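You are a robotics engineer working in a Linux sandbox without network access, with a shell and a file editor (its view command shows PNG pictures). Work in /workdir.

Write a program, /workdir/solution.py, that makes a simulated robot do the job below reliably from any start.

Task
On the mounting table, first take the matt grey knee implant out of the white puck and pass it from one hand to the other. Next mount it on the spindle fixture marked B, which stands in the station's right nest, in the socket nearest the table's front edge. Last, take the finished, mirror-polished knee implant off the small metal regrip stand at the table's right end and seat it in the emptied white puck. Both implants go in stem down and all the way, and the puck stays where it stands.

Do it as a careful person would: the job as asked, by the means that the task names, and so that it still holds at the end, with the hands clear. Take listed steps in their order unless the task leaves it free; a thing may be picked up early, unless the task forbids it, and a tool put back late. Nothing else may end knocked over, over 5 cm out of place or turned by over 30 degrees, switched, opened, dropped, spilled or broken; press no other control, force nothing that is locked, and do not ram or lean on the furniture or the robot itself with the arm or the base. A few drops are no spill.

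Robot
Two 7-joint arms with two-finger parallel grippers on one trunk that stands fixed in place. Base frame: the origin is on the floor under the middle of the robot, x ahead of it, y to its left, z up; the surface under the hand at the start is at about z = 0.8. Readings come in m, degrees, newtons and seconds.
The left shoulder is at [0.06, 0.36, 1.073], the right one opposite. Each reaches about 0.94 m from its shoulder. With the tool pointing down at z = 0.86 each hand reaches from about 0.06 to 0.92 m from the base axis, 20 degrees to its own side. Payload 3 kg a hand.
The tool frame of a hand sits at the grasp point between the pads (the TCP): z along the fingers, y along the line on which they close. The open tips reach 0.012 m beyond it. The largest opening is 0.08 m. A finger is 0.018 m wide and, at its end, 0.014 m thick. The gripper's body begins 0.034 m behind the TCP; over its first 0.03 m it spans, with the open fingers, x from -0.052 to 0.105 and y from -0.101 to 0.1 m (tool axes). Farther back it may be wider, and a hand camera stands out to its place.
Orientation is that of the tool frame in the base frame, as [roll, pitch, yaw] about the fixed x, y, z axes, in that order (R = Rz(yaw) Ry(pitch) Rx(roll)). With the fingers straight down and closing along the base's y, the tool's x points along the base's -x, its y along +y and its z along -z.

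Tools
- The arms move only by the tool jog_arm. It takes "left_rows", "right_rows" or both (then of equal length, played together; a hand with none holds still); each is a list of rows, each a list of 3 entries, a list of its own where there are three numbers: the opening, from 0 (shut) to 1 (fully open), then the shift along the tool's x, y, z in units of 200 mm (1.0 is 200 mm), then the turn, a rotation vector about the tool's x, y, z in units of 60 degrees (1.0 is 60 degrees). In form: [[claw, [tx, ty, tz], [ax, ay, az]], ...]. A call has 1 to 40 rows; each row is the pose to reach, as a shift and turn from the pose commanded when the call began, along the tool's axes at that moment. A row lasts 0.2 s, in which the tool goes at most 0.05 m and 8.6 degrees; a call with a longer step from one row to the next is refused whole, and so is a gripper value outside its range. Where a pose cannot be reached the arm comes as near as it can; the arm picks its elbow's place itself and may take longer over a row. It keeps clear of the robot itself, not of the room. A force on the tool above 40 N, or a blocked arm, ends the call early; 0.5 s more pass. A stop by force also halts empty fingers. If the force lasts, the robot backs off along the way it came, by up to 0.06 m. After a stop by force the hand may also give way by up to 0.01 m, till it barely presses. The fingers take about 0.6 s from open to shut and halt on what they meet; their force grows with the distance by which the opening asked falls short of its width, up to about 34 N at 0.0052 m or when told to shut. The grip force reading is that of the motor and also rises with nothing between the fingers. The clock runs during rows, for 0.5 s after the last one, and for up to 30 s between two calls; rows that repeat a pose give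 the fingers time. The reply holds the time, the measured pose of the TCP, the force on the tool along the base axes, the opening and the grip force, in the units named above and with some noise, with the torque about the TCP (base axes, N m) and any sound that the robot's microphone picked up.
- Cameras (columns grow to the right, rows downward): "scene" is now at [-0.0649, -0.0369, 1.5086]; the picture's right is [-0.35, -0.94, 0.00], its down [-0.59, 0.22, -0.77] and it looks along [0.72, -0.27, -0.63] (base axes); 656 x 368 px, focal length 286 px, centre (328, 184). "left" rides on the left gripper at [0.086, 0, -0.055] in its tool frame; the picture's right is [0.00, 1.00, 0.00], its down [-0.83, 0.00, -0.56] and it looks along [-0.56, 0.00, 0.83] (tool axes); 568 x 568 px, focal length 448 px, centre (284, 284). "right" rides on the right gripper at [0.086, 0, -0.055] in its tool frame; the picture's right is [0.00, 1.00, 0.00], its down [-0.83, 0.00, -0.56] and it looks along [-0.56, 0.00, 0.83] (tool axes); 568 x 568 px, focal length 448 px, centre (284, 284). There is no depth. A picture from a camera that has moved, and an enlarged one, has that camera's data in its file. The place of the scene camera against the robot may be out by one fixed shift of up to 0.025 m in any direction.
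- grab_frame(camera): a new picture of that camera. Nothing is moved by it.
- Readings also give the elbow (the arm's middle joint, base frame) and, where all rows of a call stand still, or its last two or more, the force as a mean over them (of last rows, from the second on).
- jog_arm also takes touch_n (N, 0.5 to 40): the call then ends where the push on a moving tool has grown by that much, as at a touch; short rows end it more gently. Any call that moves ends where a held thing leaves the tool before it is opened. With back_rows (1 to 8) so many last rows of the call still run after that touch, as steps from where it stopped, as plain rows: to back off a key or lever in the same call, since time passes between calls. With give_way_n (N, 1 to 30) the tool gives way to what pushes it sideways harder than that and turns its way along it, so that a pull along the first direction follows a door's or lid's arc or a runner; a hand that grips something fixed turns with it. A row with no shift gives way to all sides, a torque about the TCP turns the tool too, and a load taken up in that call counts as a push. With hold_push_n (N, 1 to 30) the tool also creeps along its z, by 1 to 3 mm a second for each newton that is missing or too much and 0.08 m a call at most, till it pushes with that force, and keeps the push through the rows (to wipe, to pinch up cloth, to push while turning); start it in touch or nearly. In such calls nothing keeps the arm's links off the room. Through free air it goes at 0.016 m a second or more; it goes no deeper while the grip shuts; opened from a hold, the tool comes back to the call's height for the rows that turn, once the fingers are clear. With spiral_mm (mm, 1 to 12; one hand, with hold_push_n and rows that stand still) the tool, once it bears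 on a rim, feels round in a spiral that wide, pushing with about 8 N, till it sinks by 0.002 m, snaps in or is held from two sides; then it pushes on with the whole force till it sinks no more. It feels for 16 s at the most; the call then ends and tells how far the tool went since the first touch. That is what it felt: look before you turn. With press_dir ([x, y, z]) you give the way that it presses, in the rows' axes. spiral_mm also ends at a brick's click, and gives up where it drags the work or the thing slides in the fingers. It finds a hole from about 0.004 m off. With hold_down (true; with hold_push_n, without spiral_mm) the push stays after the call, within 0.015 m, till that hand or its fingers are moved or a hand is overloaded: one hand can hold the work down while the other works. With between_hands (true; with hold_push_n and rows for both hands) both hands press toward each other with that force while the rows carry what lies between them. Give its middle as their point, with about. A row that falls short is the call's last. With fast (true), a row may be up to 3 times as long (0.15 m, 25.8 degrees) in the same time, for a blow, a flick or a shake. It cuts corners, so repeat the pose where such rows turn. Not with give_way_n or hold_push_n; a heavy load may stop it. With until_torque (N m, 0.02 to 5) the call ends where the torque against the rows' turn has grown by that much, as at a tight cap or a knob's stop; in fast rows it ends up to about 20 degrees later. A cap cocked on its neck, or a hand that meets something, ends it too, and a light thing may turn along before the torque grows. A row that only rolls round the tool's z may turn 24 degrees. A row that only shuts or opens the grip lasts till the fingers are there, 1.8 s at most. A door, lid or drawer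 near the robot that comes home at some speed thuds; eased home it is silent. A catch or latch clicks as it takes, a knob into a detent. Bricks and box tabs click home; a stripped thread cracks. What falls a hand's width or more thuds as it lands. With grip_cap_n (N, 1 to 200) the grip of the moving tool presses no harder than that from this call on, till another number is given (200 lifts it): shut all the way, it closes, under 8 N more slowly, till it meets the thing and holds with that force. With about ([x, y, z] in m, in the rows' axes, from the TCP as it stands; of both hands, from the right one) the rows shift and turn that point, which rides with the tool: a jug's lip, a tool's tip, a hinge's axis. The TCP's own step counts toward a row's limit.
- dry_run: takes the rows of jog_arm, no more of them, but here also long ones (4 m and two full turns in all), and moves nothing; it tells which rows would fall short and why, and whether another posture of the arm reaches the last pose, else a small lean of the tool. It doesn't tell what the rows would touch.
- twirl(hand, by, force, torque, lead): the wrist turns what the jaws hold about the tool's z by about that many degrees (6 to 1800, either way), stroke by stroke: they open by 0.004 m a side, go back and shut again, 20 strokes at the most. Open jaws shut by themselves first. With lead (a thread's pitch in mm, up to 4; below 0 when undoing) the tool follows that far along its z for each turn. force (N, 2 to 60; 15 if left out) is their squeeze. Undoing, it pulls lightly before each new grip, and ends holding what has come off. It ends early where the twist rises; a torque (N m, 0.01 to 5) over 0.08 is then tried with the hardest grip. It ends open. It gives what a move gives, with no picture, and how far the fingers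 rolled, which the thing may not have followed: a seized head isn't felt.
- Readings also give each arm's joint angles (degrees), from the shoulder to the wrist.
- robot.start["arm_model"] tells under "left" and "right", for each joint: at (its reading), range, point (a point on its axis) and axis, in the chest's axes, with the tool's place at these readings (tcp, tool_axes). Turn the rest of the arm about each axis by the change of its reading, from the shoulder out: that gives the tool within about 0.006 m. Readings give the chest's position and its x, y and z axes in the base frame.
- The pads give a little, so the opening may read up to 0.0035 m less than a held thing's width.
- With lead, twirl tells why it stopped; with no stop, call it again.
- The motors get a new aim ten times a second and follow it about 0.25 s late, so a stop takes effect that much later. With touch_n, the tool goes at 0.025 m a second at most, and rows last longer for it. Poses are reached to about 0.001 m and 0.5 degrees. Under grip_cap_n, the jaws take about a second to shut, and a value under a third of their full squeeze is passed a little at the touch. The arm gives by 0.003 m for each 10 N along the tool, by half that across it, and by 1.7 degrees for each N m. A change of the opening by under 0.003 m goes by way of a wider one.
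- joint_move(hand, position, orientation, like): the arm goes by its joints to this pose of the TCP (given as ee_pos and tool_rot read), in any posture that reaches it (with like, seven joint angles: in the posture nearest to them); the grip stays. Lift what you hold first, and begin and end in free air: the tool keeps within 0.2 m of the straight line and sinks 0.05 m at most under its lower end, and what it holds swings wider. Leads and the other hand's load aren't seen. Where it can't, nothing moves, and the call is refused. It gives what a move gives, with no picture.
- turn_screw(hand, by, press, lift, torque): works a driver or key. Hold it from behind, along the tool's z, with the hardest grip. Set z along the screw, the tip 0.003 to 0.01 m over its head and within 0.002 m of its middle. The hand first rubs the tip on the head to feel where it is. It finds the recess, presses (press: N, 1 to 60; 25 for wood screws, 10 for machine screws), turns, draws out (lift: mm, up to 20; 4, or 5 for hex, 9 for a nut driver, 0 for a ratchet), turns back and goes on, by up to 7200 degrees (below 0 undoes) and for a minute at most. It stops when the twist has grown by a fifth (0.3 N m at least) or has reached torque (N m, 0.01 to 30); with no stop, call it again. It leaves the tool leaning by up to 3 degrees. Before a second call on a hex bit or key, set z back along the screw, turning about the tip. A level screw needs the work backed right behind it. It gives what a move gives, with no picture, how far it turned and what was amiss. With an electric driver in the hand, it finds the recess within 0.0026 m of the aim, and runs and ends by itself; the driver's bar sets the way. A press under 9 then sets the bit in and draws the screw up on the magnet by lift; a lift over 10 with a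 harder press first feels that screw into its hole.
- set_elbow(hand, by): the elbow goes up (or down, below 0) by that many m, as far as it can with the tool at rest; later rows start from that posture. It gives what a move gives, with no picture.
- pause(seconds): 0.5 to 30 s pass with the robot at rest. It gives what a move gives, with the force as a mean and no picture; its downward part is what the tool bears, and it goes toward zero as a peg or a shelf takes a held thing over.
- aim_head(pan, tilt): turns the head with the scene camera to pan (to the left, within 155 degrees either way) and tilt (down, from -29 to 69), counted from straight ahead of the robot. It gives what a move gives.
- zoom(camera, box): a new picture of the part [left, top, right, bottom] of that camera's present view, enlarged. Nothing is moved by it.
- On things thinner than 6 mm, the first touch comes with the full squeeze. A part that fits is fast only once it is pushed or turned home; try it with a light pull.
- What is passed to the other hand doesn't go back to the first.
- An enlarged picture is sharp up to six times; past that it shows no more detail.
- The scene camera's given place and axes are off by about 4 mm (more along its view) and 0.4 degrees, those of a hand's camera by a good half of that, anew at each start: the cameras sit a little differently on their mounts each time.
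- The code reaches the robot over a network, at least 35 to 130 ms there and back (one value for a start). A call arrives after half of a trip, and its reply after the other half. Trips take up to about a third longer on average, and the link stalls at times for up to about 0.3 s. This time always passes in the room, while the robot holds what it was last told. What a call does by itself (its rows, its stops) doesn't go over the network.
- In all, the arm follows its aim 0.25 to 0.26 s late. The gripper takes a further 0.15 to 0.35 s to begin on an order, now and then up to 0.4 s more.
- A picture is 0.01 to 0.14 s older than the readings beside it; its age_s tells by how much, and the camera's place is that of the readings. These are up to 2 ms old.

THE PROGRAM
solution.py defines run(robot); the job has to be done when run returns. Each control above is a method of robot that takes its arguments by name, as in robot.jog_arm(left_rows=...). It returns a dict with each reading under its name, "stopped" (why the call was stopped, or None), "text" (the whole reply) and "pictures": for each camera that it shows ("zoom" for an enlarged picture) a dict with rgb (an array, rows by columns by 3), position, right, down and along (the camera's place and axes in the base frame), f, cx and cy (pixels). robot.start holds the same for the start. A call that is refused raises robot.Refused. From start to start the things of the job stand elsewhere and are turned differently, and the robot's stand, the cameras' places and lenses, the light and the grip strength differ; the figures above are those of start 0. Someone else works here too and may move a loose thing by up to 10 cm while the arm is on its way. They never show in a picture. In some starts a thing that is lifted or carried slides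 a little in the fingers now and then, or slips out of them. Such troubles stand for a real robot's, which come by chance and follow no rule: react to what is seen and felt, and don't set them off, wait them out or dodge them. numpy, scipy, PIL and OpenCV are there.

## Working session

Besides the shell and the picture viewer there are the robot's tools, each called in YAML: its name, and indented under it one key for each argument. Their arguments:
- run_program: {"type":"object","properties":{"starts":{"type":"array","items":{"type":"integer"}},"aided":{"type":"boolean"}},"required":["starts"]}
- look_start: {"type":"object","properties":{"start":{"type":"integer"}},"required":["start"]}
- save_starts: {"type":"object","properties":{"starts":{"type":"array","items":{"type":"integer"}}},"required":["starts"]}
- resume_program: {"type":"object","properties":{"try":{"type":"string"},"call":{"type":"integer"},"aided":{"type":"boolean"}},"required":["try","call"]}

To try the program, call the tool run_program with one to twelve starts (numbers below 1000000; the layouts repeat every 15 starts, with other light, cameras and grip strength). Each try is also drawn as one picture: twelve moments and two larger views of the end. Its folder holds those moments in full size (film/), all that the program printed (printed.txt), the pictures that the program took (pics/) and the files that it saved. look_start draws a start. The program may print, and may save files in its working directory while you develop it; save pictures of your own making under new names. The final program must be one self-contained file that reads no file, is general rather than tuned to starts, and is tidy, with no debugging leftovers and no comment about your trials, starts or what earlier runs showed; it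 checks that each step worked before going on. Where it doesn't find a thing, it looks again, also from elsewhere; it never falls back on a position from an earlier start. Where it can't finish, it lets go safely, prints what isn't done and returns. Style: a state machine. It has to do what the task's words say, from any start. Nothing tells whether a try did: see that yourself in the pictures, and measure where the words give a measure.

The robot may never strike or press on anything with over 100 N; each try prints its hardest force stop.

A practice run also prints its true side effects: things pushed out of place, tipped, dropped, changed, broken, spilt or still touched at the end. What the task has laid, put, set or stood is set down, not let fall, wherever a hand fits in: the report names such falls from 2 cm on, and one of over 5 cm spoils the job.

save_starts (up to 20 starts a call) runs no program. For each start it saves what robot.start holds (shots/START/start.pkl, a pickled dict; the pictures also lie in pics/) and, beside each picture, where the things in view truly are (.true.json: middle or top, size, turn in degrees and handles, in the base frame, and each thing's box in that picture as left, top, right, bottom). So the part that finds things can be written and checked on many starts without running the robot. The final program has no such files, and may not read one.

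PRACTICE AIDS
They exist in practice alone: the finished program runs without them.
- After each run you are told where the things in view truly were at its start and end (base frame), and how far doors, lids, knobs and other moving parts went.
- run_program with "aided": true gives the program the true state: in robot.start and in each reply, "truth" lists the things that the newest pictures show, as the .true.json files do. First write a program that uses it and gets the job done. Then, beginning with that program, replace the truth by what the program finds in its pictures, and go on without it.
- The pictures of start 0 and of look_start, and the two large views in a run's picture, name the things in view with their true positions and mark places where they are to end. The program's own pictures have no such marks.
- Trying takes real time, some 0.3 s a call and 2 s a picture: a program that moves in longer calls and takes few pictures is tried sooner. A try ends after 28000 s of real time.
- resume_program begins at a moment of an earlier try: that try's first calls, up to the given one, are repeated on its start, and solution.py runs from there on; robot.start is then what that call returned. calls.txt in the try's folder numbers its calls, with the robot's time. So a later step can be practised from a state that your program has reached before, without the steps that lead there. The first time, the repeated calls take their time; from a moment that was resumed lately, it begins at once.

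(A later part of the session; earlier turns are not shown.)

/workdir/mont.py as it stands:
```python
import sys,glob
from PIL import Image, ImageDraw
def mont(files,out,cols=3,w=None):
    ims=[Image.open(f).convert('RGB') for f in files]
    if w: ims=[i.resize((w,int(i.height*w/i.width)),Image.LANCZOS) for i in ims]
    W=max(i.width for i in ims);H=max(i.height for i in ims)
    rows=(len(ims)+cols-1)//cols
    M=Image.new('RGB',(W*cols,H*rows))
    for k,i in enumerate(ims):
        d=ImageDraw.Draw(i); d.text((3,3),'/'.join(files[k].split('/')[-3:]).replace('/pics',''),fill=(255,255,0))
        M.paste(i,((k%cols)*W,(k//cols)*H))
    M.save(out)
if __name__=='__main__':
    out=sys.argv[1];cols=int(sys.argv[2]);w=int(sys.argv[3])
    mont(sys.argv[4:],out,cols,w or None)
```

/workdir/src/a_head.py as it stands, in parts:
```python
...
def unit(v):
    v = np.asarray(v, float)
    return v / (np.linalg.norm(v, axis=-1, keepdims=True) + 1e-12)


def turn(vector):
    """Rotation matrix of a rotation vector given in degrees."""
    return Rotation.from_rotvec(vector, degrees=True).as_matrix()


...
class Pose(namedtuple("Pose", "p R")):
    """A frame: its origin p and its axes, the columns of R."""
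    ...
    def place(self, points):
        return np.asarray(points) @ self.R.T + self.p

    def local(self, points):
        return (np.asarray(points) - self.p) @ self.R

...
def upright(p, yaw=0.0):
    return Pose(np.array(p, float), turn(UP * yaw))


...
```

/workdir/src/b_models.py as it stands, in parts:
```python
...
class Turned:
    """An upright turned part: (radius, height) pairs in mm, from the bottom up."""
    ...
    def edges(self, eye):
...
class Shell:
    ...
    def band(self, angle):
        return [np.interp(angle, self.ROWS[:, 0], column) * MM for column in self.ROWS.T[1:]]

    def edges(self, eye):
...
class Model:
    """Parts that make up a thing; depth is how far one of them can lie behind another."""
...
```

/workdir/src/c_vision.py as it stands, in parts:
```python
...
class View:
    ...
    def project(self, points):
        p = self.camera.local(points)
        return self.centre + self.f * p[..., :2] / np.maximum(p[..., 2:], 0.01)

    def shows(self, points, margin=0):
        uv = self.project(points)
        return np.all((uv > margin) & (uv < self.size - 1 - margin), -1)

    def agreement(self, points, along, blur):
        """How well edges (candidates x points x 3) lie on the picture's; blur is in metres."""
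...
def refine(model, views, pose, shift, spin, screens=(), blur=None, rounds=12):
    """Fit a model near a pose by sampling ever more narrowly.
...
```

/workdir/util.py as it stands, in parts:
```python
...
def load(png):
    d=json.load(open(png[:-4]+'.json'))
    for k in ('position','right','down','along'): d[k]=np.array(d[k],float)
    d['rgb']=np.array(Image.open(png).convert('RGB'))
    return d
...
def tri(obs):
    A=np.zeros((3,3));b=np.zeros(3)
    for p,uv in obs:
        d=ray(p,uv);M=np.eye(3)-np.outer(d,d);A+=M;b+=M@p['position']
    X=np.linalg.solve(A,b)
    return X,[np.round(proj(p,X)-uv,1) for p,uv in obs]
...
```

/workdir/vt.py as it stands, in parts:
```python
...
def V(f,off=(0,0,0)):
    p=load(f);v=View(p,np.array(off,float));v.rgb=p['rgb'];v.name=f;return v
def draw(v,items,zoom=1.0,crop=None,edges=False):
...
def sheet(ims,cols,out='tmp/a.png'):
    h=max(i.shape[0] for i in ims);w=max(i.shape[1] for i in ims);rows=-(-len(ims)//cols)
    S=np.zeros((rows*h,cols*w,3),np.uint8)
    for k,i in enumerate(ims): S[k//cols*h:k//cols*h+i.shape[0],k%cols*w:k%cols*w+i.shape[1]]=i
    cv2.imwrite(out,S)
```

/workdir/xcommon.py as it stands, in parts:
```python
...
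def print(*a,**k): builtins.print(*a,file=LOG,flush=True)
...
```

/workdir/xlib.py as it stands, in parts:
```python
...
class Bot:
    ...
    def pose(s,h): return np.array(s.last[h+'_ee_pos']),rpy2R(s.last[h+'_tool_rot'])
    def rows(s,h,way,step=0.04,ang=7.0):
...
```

View /workdir/start0/pics/000_scene.png

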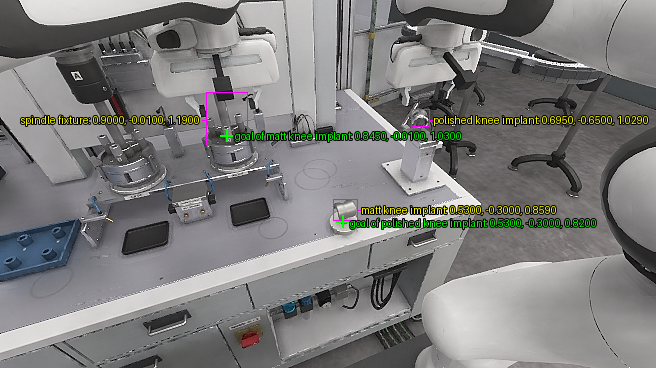

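View /workdir/tmp/a.png

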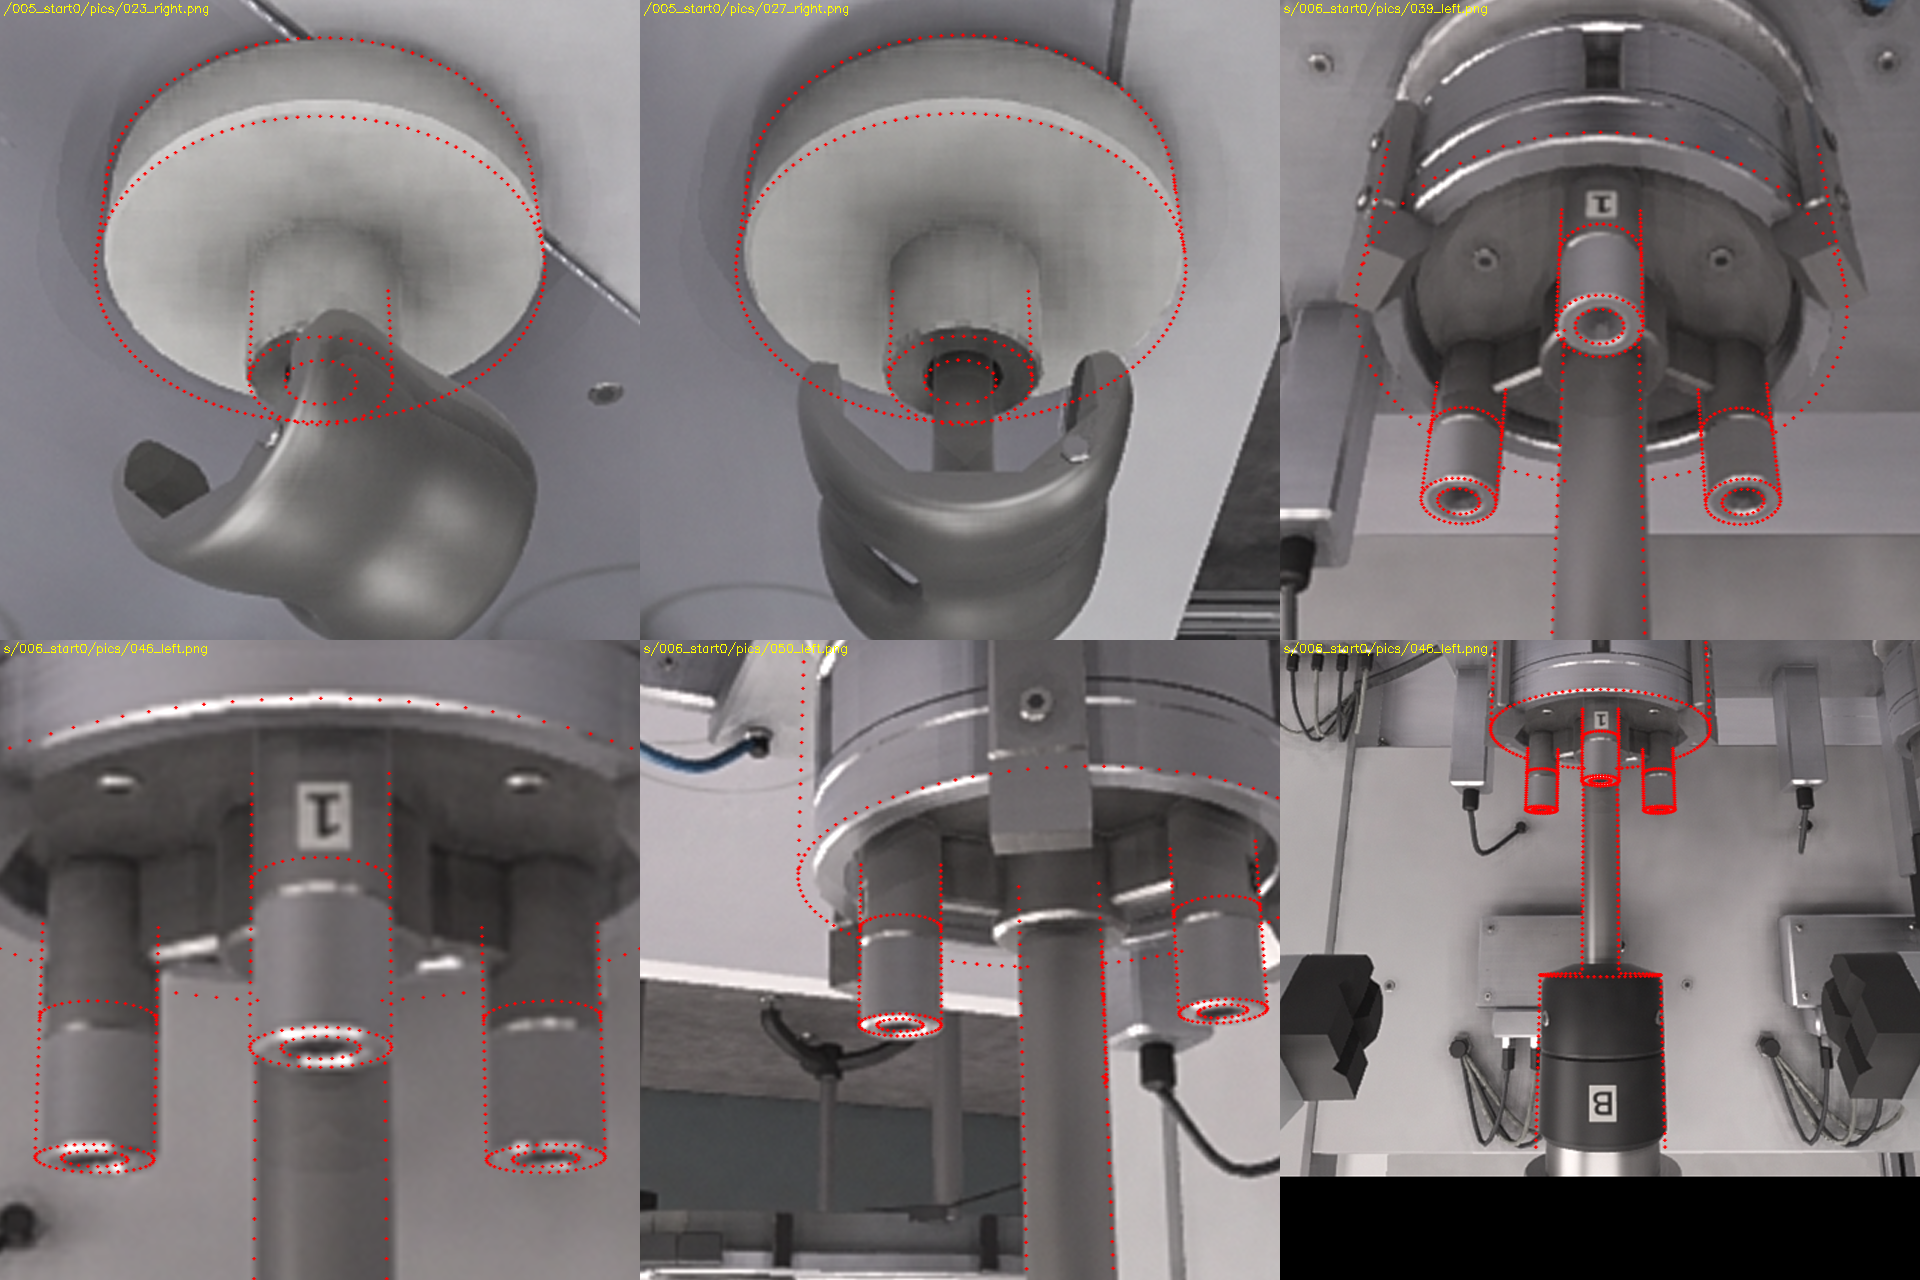

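```bash
cd /workdir && python3 mont.py tmp/a.png 3 600 runs/019_start0/pics/002_scene.png runs/006_start0/pics/004_right.png runs/006_start0/pics/010_right.png runs/006_start0/pics/017_right.png runs/006_start0/pics/024_right.png runs/006_start0/pics/031_right.png; cat shots/0/pics/000_scene.true.json | head -c 1500; cat runs/006_start0/pics/005_zoom.json
```

```text
{"time_s": 0.0, "things": [{"name": "matt knee implant", "centre": [0.53, -0.3, 0.859], "size": [0.06, 0.057, 0.078], "yaw": -90.0, "tilt": 0, "foot_top_z": [0.82, 0.898], "box": [333, 199, 357, 220]}, {"name": "fixture B socket 1", "top": [0.845, -0.01, 1.03], "size": [0.014, 0.014], "yaw": -110.0}, {"name": "polished knee implant", "centre": [0.695, -0.65, 1.029], "size": [0.06, 0.057, 0.078], "yaw": -30.0, "tilt": 0, "foot_top_z": [0.99, 1.068], "box": [411, 109, 429, 126]}, {"name": "white puck socket", "top": [0.53, -0.3, 0.82], "size": [0.014, 0.014], "yaw": -90.0}, {"name": "spindle fixture", "centre": [0.9, -0.01, 1.19], "size": [0.136, 0.136, 0.42], "yaw": -90.0, "tilt": 0, "foot_top_z": [0.98, 1.4], "box": [206, 92, 247, 145]}]}{"position": [0.59, -0.5924, 1.289], "right": [-0.0015, 1.0, -0.003], "down": [0.9806, 0.0021, 0.1961], "along": [0.1961, -0.0027, -0.9806], "f": 1115.8, "cx": 515.6, "cy": 73.2, "age_s": 0.084}
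```

View /workdir/tmp/a.png

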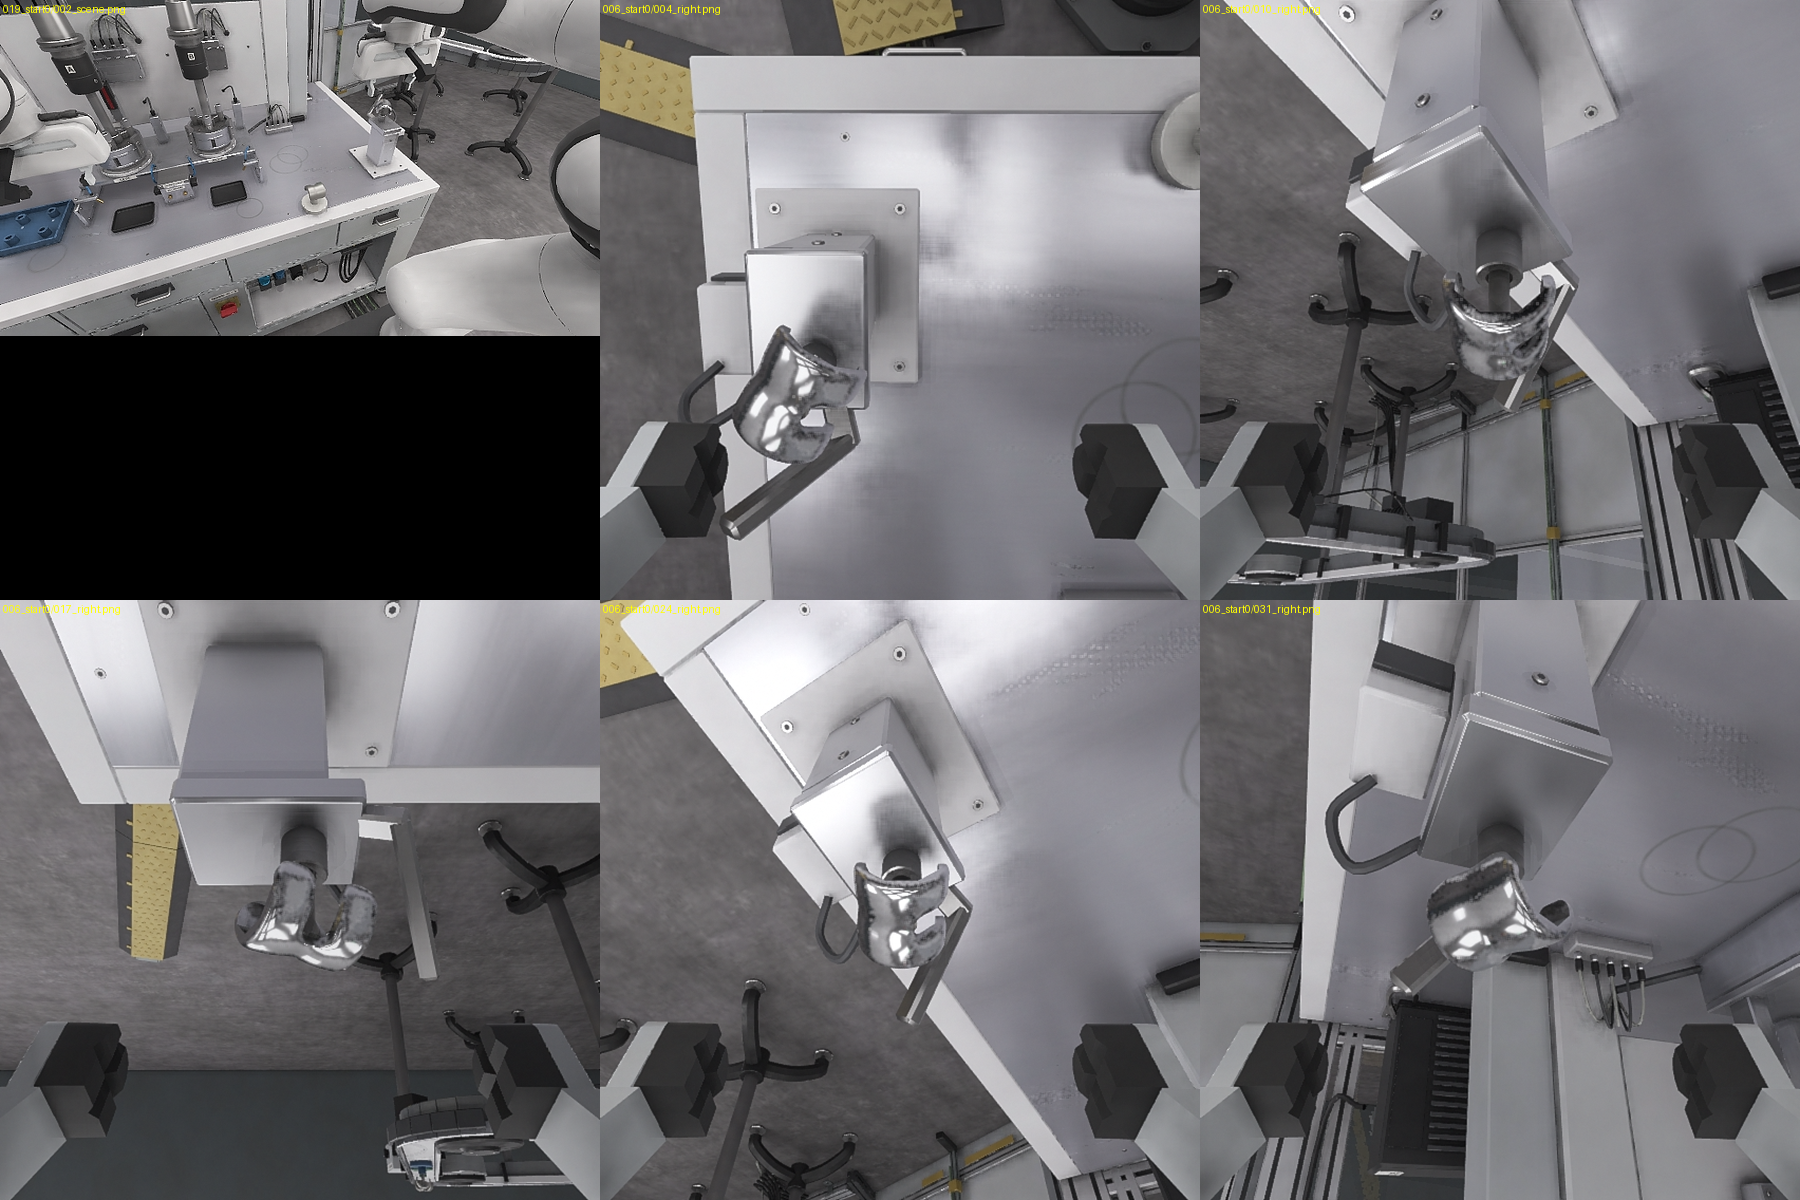

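```bash
cd /workdir && cat > t4.py <<'EOF'
from util import *
np.set_printoptions(precision=1,suppress=True)
P={n:load(f'runs/006_start0/pics/{n}_right.png') for n in('004','010','017','024','031')}
O={'004':(600,0),'010':(1200,0),'017':(0,600),'024':(600,600),'031':(1200,600)}
def T(name,*obs):
    X,e=tri([(P[n],(np.array(uv)-O[n])*568/600) for n,uv in obs]);print(name,(X-[0.695,-0.65,0.99])*1000,e)
T('top front-left',('004',(864,251)),('010',(1484,127)),('017',(172,800)),('024',(889,749)),('031',(1611,763)))
T('top front-right',('004',(746,253)),('010',(1359,192)),('017',(198,884)),('024',(792,808)),('031',(1467,715)))
T('top back-left',('004',(868,408)),('010',(1571,258)),('017',(362,803)),('024',(964,877)))
T('top fl low',('010',(1478,106)),('017',(174,779)),('031',(1611,738)))
T('base front-left',('004',(919,189)),('024',(907,619)))
T('base front-right',('004',(757,189)),('024',(760,717)))
T('base back-left',('004',(918,382)),('024',(1001,813)),('010',(1619,117)))
T('post front-left low',('004',(875,236)),('017',(208,645)),('024',(893,698)))
T('post back-left low',('004',(875,322)),('017',(324,648)))
T('rod tip',('004',(730,525)),('010',(1507,405)),('017',(428,977)),('024',(908,1018)),('031',(1400,988)))
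T('rod root',('004',(850,438)),('010',(1572,285)),('017',(402,825)),('024',(965,908)))
EOF
python3 t4.py
```

```text
top front-left [-73.6  34.1  -3.3] [array([0.5, 4.1]), array([-1.5, -0.9]), array([-3.8, -0.9]), array([-0.5,  2.6]), array([ 2. , -2.2])]
top front-right [-73.1 -42.   -3.2] [array([-0.1,  2.7]), array([ 1.3, -2.2]), array([-3.2, -0.8]), array([-1.7,  2.2]), array([0. , 0.3])]
top back-left [30.4 34.9  0.4] [array([-0.6,  1.4]), array([ 0.9, -1.3]), array([-2.8, -0.9]), array([-0.1,  1.8])]
top fl low [-74.2  33.3 -19.9] [array([ 2.6, -1.2]), array([-2.1,  0.7]), array([-2.9,  0.4])]
base front-left [-120.1   75.  -168. ] [array([0.5, 0.3]), array([-0.7, -0.1])]
base front-right [-120.2  -82.7 -172.3] [array([0.3, 0.2]), array([-0.3, -0. ])]
base back-left [  80.2   75.  -174.6] [array([-0.5,  1.5]), array([-0.1, -2.6]), array([-0.2,  1.2])]
post front-left low [ -72.5   31.9 -174.7] [array([0.5, 2.4]), array([-2.2, -1.2]), array([-1.8, -0.1])]
post back-left low [  15.2   29.7 -174.4] [array([-0.8,  1.9]), array([-2.5, -1.5])]
rod tip [ 71.4 -36.6  67.9] [array([0.5, 4.7]), array([-2.1,  0.6]), array([-1.9, -2.6]), array([-1.4,  1.7]), array([ 2.8, -1.5])]
rod root [52.1 24.2  4.4] [array([1.4, 3.8]), array([-1.6,  0.3]), array([-4.7, -3.4]), array([-0.6,  1.7])]
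```

```bash
cd /workdir && cat > fitlib.py <<'EOF'
exec(open('/workdir/vt.py').read())
def cma(f,x0,sig,iters=40,n=None,seed=0,verbose=False):
    """maximise f"""
    x0=np.array(x0,float);sig=np.array(sig,float);N=len(x0);rng=np.random.default_rng(seed)
    lam=n or 4+int(3*np.log(N))*2;mu=lam//2;w=np.log(mu+.5)-np.log(np.arange(1,mu+1));w/=w.sum();me=1/np.sum(w**2)
    cc=(4+me/N)/(N+4+2*me/N);cs=(me+2)/(N+me+5);c1=2/((N+1.3)**2+me);cm=min(1-c1,2*(me-2+1/me)/((N+2)**2+me));ds=1+2*max(0,np.sqrt((me-1)/(N+1))-1)+cs
    pc=np.zeros(N);ps=np.zeros(N);C=np.eye(N);m=np.zeros(N);s=1.0;chi=np.sqrt(N)*(1-1/(4*N))
    for it in range(iters):
        D,B=np.linalg.eigh(C);D=np.sqrt(np.maximum(D,1e-12));z=rng.normal(size=(lam,N));y=(z*D)@B.T
        v=np.array([f(x0+sig*(m+s*yy)) for yy in y]);o=np.argsort(-v)[:mu];yw=w@y[o];m=m+s*yw
        ps=(1-cs)*ps+np.sqrt(cs*(2-cs)*me)*(B@(w@z[o]));pc=(1-cc)*pc+np.sqrt(cc*(2-cc)*me)*yw
        C=(1-c1-cm)*C+c1*np.outer(pc,pc)+cm*(y[o].T*w)@y[o];s*=np.exp(cs/ds*(np.linalg.norm(ps)/chi-1))
        if verbose and it%verbose==0: print(it,round(v.max(),4),round(s,3),flush=True)
    x=x0+sig*m
    return x,f(x)
def setcam(v,x):
    if not hasattr(v,'cam0'): v.cam0=v.camera
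    v.camera=v.cam0@Pose(np.array(x[:3])*MM,turn(np.array(x[3:6],float)))
def score(v,model,pose,blur,screens=(),total=False):
    P,T=model.edges(pose,v.camera.p,screens);P=pose.place(P);s=v.shows(P,3)
    if not s.any(): return 0
    return float(v.agreement(P[s][None],T[s]@pose.R.T,blur)[0])/(1 if total else max(30,s.sum()))
EOF
cat > t5.py <<'EOF'
exec(open('fitlib.py').read())
fs=sorted(glob.glob('runs/005_start0/pics/*_zoom.png'))
vs=[V(f) for f in fs]
ims=[draw(v,[],380,(np.array([0.53,-0.3,0.85]),0.125)) for v in vs]
sheet(ims,5)
for v in vs: print(v.name[-12:],v.f,v.camera.p-[0.53,-0.3,0.85])
EOF
python3 t5.py
```

```text
007_zoom.png 1128.1 [-0.01  0.    0.23]
010_zoom.png 1240.4 [-0.15 -0.    0.19]
014_zoom.png 1229.6 [-0.12  0.12  0.18]
017_zoom.png 1240.4 [-0.    0.18  0.16]
021_zoom.png 1342.0 [-0.15 -0.    0.23]
024_zoom.png 1238.6 [-0.14 -0.14  0.15]
028_zoom.png 1180.0 [ 0.   -0.19  0.14]
031_zoom.png 1183.3 [ 0.12 -0.13  0.16]
035_zoom.png 1182.7 [ 0.16 -0.01  0.17]
038_zoom.png 1558.4 [ 0.   -0.17  0.26]
```

View /workdir/tmp/a.png

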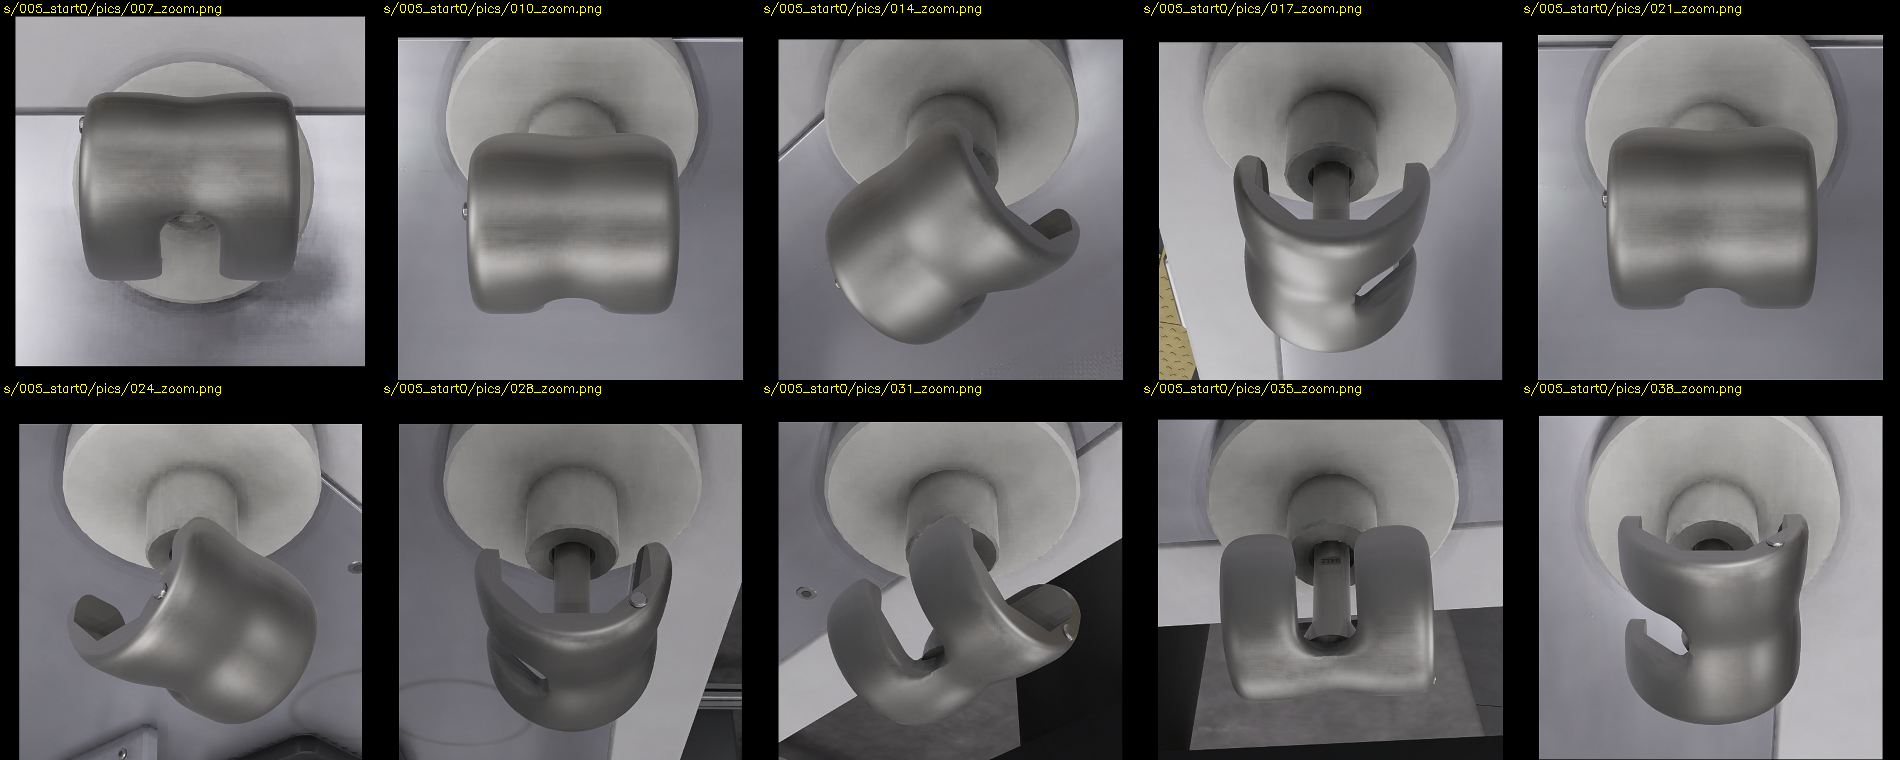

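```bash
cd /workdir && cat > t6.py <<'EOF'
exec(open('fitlib.py').read())
vs=[V(f) for f in sorted(glob.glob('runs/005_start0/pics/0*_right.png'))[1:]]+[V(f) for f in sorted(glob.glob('runs/005_start0/pics/*_zoom.png'))]
P=upright([0.53,-0.3,0.8]);I=upright([0.53,-0.3,0.82],-90)
def puck(d):
    r,h,rt,ht,rb=d
    return Model([Turned([(r,0),(r,h),(rt,h+.1),(rt,ht)],rings=[(r,0),(r,h),(rt,ht),(rb,ht)])],0.09,0.03)
d0=np.array([45.5,18,15,44.5,7.3])
# visibility fixed once
E=[]
for v in vs:
    Pn,T=puck(d0).edges(P,v.camera.p,[(IMPLANT,I)]);s=v.shows(P.place(Pn),6);E.append((Pn[s],T[s]))
def warp(Pn,d):
    r=np.hypot(Pn[:,0],Pn[:,1])/MM;z=Pn[:,2]/MM
    r2=np.interp(r,d0[[4,2,0]],d[[4,2,0]]);z2=np.interp(z,[0,d0[1],d0[3]],[0,d[1],d[3]])
    return np.c_[Pn[:,:2]*(r2/r)[:,None],z2*MM]
def f(x,blur):
    t=0
    for v,(Pn,T) in zip(vs,E):
        setcam(v,x[:6]);t+=v.agreement(P.place(warp(Pn,x[6:]))[None],T,blur)[0]/len(Pn)
    return t/len(vs)-0.001*np.sum((x[3:6]/0.25)**2)
x=np.r_[np.zeros(6),d0]
for blur,sg in((0.002,1),(0.0008,.4),(0.0004,.2)):
    x,s=cma(lambda x:f(x,blur),x,sg*np.r_[2,2,2,.2,.2,.2,1,1,1,1,.5],50);print(x,s)
for v in vs:setcam(v,x[:6])
print([ (refine(IMPLANT,[v],I,[.002]*3,[1,1,2]).pose.p-I.p)*1000 for v in vs[10:]])
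sheet([draw(v,[(puck(x[6:]),P,[(IMPLANT,I)]),(IMPLANT,I,[(puck(x[6:]),P)])],480,(np.array([0.53,-0.3,0.855]),0.105)) for v in [vs[i] for i in(10,11,12,13,15,16,17,18)]],4)
EOF
time python3 t6.py
```

```text
[-0.47  1.52 -2.33 -0.02 -0.04 -0.   45.64 18.01 15.15 45.14  7.21] 0.9635302859167654
[-0.69  2.   -3.32  0.07  0.    0.04 45.78 18.24 15.37 45.73  7.65] 0.809892291650186
[-0.33  2.26 -4.5   0.08 -0.07  0.02 46.02 18.37 15.78 45.61  7.75] 0.6869800238676224
[array([ 1.68, -0.95,  3.16]), array([-2.09, -0.13,  2.4 ]), array([-0.49, -2.3 , -0.36]), array([-0.12,  0.01,  1.06]), array([-2.75, -0.06,  2.81]), array([-0.09, -0.88, -0.08]), array([ 0.27, -0.09,  0.65]), array([1.31, 0.88, 1.04]), array([-0.2 , -0.27,  1.22]), array([ 0.31, -1.1 ,  2.87])]
real	0m42.315s
user	0m39.237s
sys	0m1.062s
```

View /workdir/tmp/a.png

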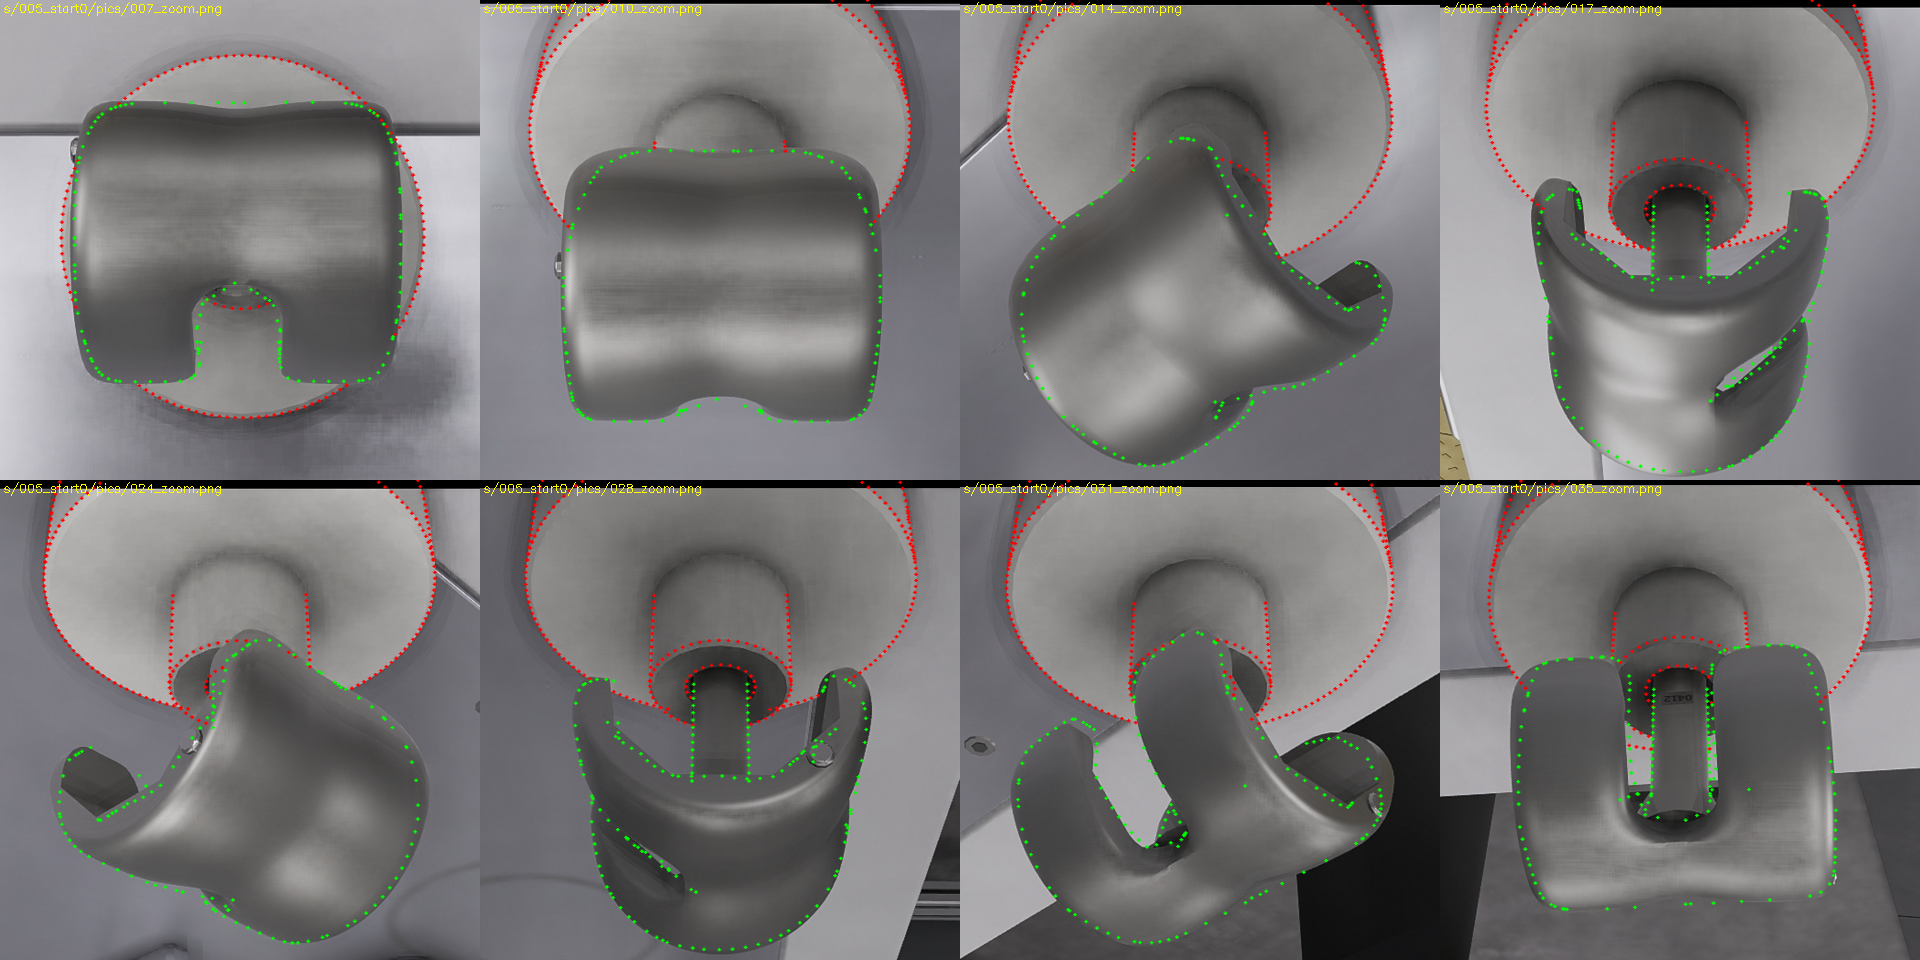

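```bash
cd /workdir && cat > t7.py <<'EOF'
exec(open('fitlib.py').read())
from scipy.ndimage import map_coordinates
class Shell2(Shell):
    def __init__(s,rows,g):
        s.ROWS=rows;s.AXIS=g[0]*MM;s.ROUND=(g[1],g[2]);s.g=g
        knots=rows[:,0]
        angle=np.interp(np.arange(3*len(knots)-2)/3,np.arange(len(knots)),knots)[:,None]
        across=np.r_[np.cos(np.linspace(0,np.pi,37)),np.linspace(-1,1,13)[1:-1]]
        inner,outer,left,right=s.band(angle)
        x=(left+right+(right-left)*across)/2
        rise=np.where(np.arange(48)<37,1-np.abs(across)**s.ROUND[0],0)**(1/s.ROUND[1])
        r,a=inner+(outer-s.crown(x)-inner)*rise,np.radians(angle)
        grid=np.stack([x,r*np.sin(a),s.AXIS+r*np.cos(a)],-1)
        normal=np.cross(np.gradient(grid,axis=0),np.roll(grid,-1,1)-np.roll(grid,1,1))
        s.grids=[(grid*m,unit(normal)*m) for m in([1,1,1],[-1,1,1])]
    def crown(s,x): return np.interp(np.abs(x)/MM,[0,3,7,11,16,22,30],np.r_[s.g[3:7],0,s.g[7:9]])*MM
    def holds(s,p):
        y,z=p[...,1],p[...,2]-s.AXIS
        angle=np.degrees(np.arctan2(y,z));inner,outer,left,right=s.band(angle)
        across=np.abs(2*np.abs(p[...,0])-left-right)/(right-left)
        rise=(np.hypot(y,z)-inner)/(outer-s.crown(p[...,0])-inner)
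        within=(angle>s.ROWS[0,0])&(angle<s.ROWS[-1,0])&(rise>0.04)
        return within&(across**s.ROUND[0]+np.abs(rise)**s.ROUND[1]<0.93)
    def links(s,eye):
        out=[]
        idx=np.arange(2*s.grids[0][0][...,0].size).reshape(2,*s.grids[0][0].shape[:2])
        for (grid,normal),ix in zip(s.grids,idx):
            facing=np.sum(normal*unit(eye-grid),-1)
            for axis in(0,1):
                ng,nn,nf,ni=(np.roll(v,-1,axis) for v in(grid,normal,facing,ix))
                rim=facing*nf<0;rim[-1]&=axis==1
                sh=(facing[rim]/(facing[rim]-nf[rim]))[:,None];p=grid[rim]+sh*(ng[rim]-grid[rim])
                out.append(np.c_[ix[rim],ni[rim],sh,np.cross(normal[rim]+sh*(nn[rim]-normal[rim]),eye-p)])
            for e in(0,-1):
                for sl in(slice(0,37),slice(37,48)): out.append(np.c_[ix[e,sl],ix[e,sl],0*ix[e,sl],np.gradient(grid[e,sl],axis=0)])
        return np.vstack(out)
    def flat(s): return np.concatenate([g.reshape(-1,3) for g,n in s.grids])
rows0=np.array([
 [-123,24.0,26.5,-6,17],[-119,23.8,27.8,-6,22],[-112,23,28.5,-6,25],[-100,21.3,28.5,-6,27.5],[-84,21.0,28.5,-6,29],[-68,22.6,28.5,-6,29.5],[-57,21.2,28.5,-6,30],[-45,20.8,28.5,-6,30],[-34,21,28.5,-6,30],[-24,22,28.5,-6,30],[-12,20.4,28.5,-6,30],
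 [0,20,28.5,-6,30],[12,20.4,28.5,-4,30],[17,21,28.5,3,30],[24,22,28.5,6,30],[34,21,28.5,8,30],[45,20.8,28.5,8,30],[57,21.2,28.5,8,29.5],[68,22.6,28.5,8,29],[84,21.0,28.5,8,28.5],[100,21.2,28.3,8.5,27],[106,22,27,11,24]],float)
g0=np.array([49.5,10,2.5,1.6,1.3,0.7,0.2,0.3,1.5])
x0=np.r_[rows0.ravel(),g0,-0.4,2.0,-3,0,0,0];NR=rows0.size
sig=np.r_[np.tile([1.0,1.0,1.0,1.5,1.5],len(rows0)),1,3,0.7,[0.7]*6,2,2,2,.25,.25,.25]
sig[[0,5,NR-5,NR-10]]=3
def make(x): return Shell2(x[:NR].reshape(-1,5),x[NR:NR+9])
PUCK=Model([Turned([(46,0),(46,18.3),(15.5,18.4),(15.5,45.5)])],0.09,0.03);P=upright([0.53,-0.3,0.8])
vs=[V(f) for f in sorted(glob.glob('runs/005_start0/pics/*_zoom.png'))];ps=[upright([0.53,-0.3,0.82],-90)]*len(vs)
v2=[V(f) for f in sorted(glob.glob('runs/006_start0/pics/*_zoom.png'))[:9]];vs+=v2;ps=ps+[upright([0.695,-0.65,0.99],-30)]*len(v2)
for v in vs:
    g=cv2.GaussianBlur(np.sqrt(v.rgb.astype(np.float32).mean(2)+8),(0,0),1.0);v.gx=cv2.Scharr(g,cv2.CV_32F,1,0)/32;v.gy=cv2.Scharr(g,cv2.CV_32F,0,1)/32
x=x0.copy()
def pts(F,L): return F[L[:,0].astype(int)]*(1-L[:,2:3])+F[L[:,1].astype(int)]*L[:,2:3]
if __name__=='__main__':
  for it,w in enumerate([2,2,1.5,1.5,1.2,1.0,1.0,.8,.8,.6,.6,.6,.6]):
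    sh=make(x);M=Model([sh,STEM],0.07,0.055);F=sh.flat();obs=[]
    for v,pose in zip(vs,ps):
        setcam(v,x[-6:]);eye=pose.local(v.camera.p);L=sh.links(eye);p=pts(F,L)
        hid=M.holds(p[:,None]+unit(eye-p)[:,None]*M.steps).any(1);L=L[~hid];p=p[~hid]
        k=np.unique(np.floor(p/(1.2*MM))@[1,1e3,1e6],return_index=True)[1];L=L[k];p=p[k]
        W=pose.place(p);uv=v.project(W);t=unit(v.project(W+unit(L[:,3:])@pose.R.T*MM)-uv);n=t[:,::-1]*[1,-1]
        px=v.f*MM/np.linalg.norm(eye-[0,0,.06]);d=np.linspace(-2*w,2*w,81)*px;Q=uv[:,None]+d[:,None]*n[:,None]
        gx,gy=(map_coordinates(g,[Q[...,1],Q[...,0]],order=1) for g in(v.gx,v.gy))
        gn=np.abs(gx*n[:,:1]+gy*n[:,1:]);gt=np.abs(gx*t[:,:1]+gy*t[:,1:])
        pk=np.zeros_like(gn,bool);pk[:,1:-1]=(gn[:,1:-1]>=gn[:,:-2])&(gn[:,1:-1]>gn[:,2:])
        val=pk*(gn>2*gt)*gn**2/(gn**2+0.12**2)*np.exp(-0.5*(d/px/w)**2);j=val.argmax(1);ok=val.max(1)>0.15
        ii=np.arange(len(j));obs.append((L[ok],Q[ii,j][ok],n[ok],np.sqrt(val.max(1)[ok])*(1 if pose.p[2]<.9 else .6)/px))
    def res(x):
        s=make(x);F=s.flat();r=[]
        for v,pose,(L,q,n,wt) in zip(vs,ps,obs):
            setcam(v,x[-6:]);r.append(np.sum((v.project(pose.place(pts(F,L)))-q)*n,1)*wt)
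        R=s.ROWS;dR=R-rows0
        pri=np.r_[(x-x0)/sig*.5,np.diff(dR[2:-1,2],2)*2,np.diff(dR[2:-1,4],2)*1,np.diff(dR[2:-1,1])*.7,(F[:,0].max()/MM-30)*10,(F[:,2].max()/MM-78)*5]
        return np.r_[np.concatenate(r),pri],len(pri)
    r,npri=res(x);J=np.column_stack([(res(x+np.eye(len(x))[i]*0.01)[0]-r)/0.01 for i in range(len(x))])
    wt=np.ones(len(r));wt[:-npri]=1/np.sqrt(1+(r[:-npri]/(w*.6))**2)
    x=x-np.linalg.lstsq(J*wt[:,None],r*wt,rcond=None)[0]
    print(it,len(r),np.round(np.median(np.abs(r[:-npri])),3),x[NR:])
  print(np.round(x[:NR].reshape(-1,5),1).tolist());np.save('tmp/shell.npy',x)
  sh=make(x);M=Model([sh,STEM],0.07,0.055);F=sh.flat();print(F.min(0)*1000,F.max(0)*1000)
  for v in vs:setcam(v,x[-6:])
  print(np.array([(refine(M,[v],I,[.002]*3,[1,1,2]).pose.p-I.p)*1000 for v,I in zip(vs,ps)]).T)
  sheet([draw(vs[i],[(M,ps[i])],480,(ps[i].p+[0,0,.052],0.085)) for i in(0,1,2,3,5,6,7,8)],4)
EOF
time python3 t7.py
```

```text
0 4238 0.377 [48.77 11.78  2.34  1.46  1.4   0.82  0.45 -0.04  0.63  0.3   1.41 -1.87 -0.1  -0.18 -0.06]
1 4321 0.178 [48.7  13.02  2.44  1.44  1.39  0.87  0.5  -0.11  0.53  0.37  1.32 -2.74 -0.11 -0.2  -0.1 ]
2 4318 0.134 [48.68 13.29  2.49  1.51  1.35  0.9   0.49 -0.13  0.52  0.36  1.39 -3.06 -0.09 -0.2  -0.12]
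3 4265 0.133 [48.63 13.12  2.61  1.53  1.31  0.92  0.48 -0.15  0.49  0.36  1.34 -3.08 -0.1  -0.2  -0.13]
4 4295 0.118 [48.64 12.73  2.77  1.57  1.3   0.93  0.48 -0.16  0.5   0.35  1.36 -3.16 -0.1  -0.19 -0.13]
5 4245 0.117 [48.65 12.29  2.84  1.6   1.27  0.91  0.49 -0.15  0.49  0.33  1.33 -3.14 -0.1  -0.19 -0.13]
6 4211 0.11 [48.65 11.99  2.85  1.63  1.28  0.89  0.49 -0.16  0.48  0.33  1.33 -3.15 -0.1  -0.19 -0.14]
7 4166 0.115 [48.65 11.57  2.96  1.59  1.35  0.9   0.49 -0.16  0.47  0.32  1.29 -3.11 -0.11 -0.19 -0.13]
8 4148 0.113 [48.67 11.36  3.06  1.49  1.38  0.91  0.5  -0.16  0.48  0.32  1.27 -3.   -0.11 -0.19 -0.13]
9 4081 0.102 [48.69 11.38  3.1   1.52  1.46  0.93  0.5  -0.18  0.49  0.29  1.25 -3.02 -0.12 -0.18 -0.13]
10 4050 0.097 [48.67 11.33  3.15  1.51  1.52  0.93  0.5  -0.18  0.48  0.29  1.23 -2.99 -0.12 -0.18 -0.13]
11 4072 0.098 [48.68 11.41  3.21  1.54  1.55  0.95  0.5  -0.18  0.5   0.3   1.21 -2.95 -0.13 -0.18 -0.13]
12 4033 0.089 [48.7  11.53  3.18  1.56  1.55  0.95  0.5  -0.19  0.5   0.31  1.23 -2.97 -0.12 -0.19 -0.13]
[[-121.6, 23.9, 26.6, -6.4, 15.4], [-117.2, 23.4, 28.6, -7.3, 19.4], [-110.5, 23.1, 28.3, -6.4, 24.8], [-100.1, 21.6, 28.7, -5.7, 28.3], [-84.8, 21.5, 28.7, -5.6, 30.2], [-68.1, 22.6, 28.7, -5.7, 30.2], [-57.3, 20.8, 28.8, -5.3, 30.1], [-45.0, 20.5, 28.8, -5.7, 30.2], [-34.0, 20.8, 28.8, -5.9, 30.2], [-24.1, 21.6, 28.9, -5.9, 30.2], [-12.1, 20.1, 29.0, -5.6, 30.2], [0.0, 19.8, 29.1, -5.9, 30.2], [12.9, 20.3, 28.9, -5.3, 30.3], [16.8, 20.9, 28.7, 3.9, 30.2], [24.0, 21.7, 28.5, 7.2, 30.1], [33.8, 20.6, 28.5, 8.5, 30.0], [45.0, 20.2, 28.4, 8.4, 30.1], [57.1, 20.6, 28.3, 8.4, 30.0], [68.3, 22.3, 28.4, 8.4, 29.9], [84.3, 21.2, 28.4, 8.6, 29.9], [94.6, 21.5, 28.0, 9.5, 28.7], [104.4, 22.4, 26.4, 13.2, 24.7]]
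[-30.3  -28.89  34.93] [30.3  28.44 77.96]
[[-0.58  0.71  0.3  -0.37  0.16  0.58 -0.14 -0.05  0.61  0.44  0.12  0.04 -1.   -0.24 -0.22 -0.21 -0.45  0.81 -0.75]
 [ 0.15  0.08 -0.19 -0.15 -0.27  0.53  0.66 -0.49 -0.02 -0.59 -0.54 -0.27  0.47  0.47 -0.84 -1.1   0.56 -0.01 -0.14]
 [ 0.11 -0.06  0.09  0.16 -0.   -0.34 -0.06  0.14  0.48  0.29 -0.12  0.13  0.28  0.05 -0.35 -0.41  0.68 -0.2   0.09]]
real	0m21.935s
user	0m22.308s
sys	0m1.118s
```

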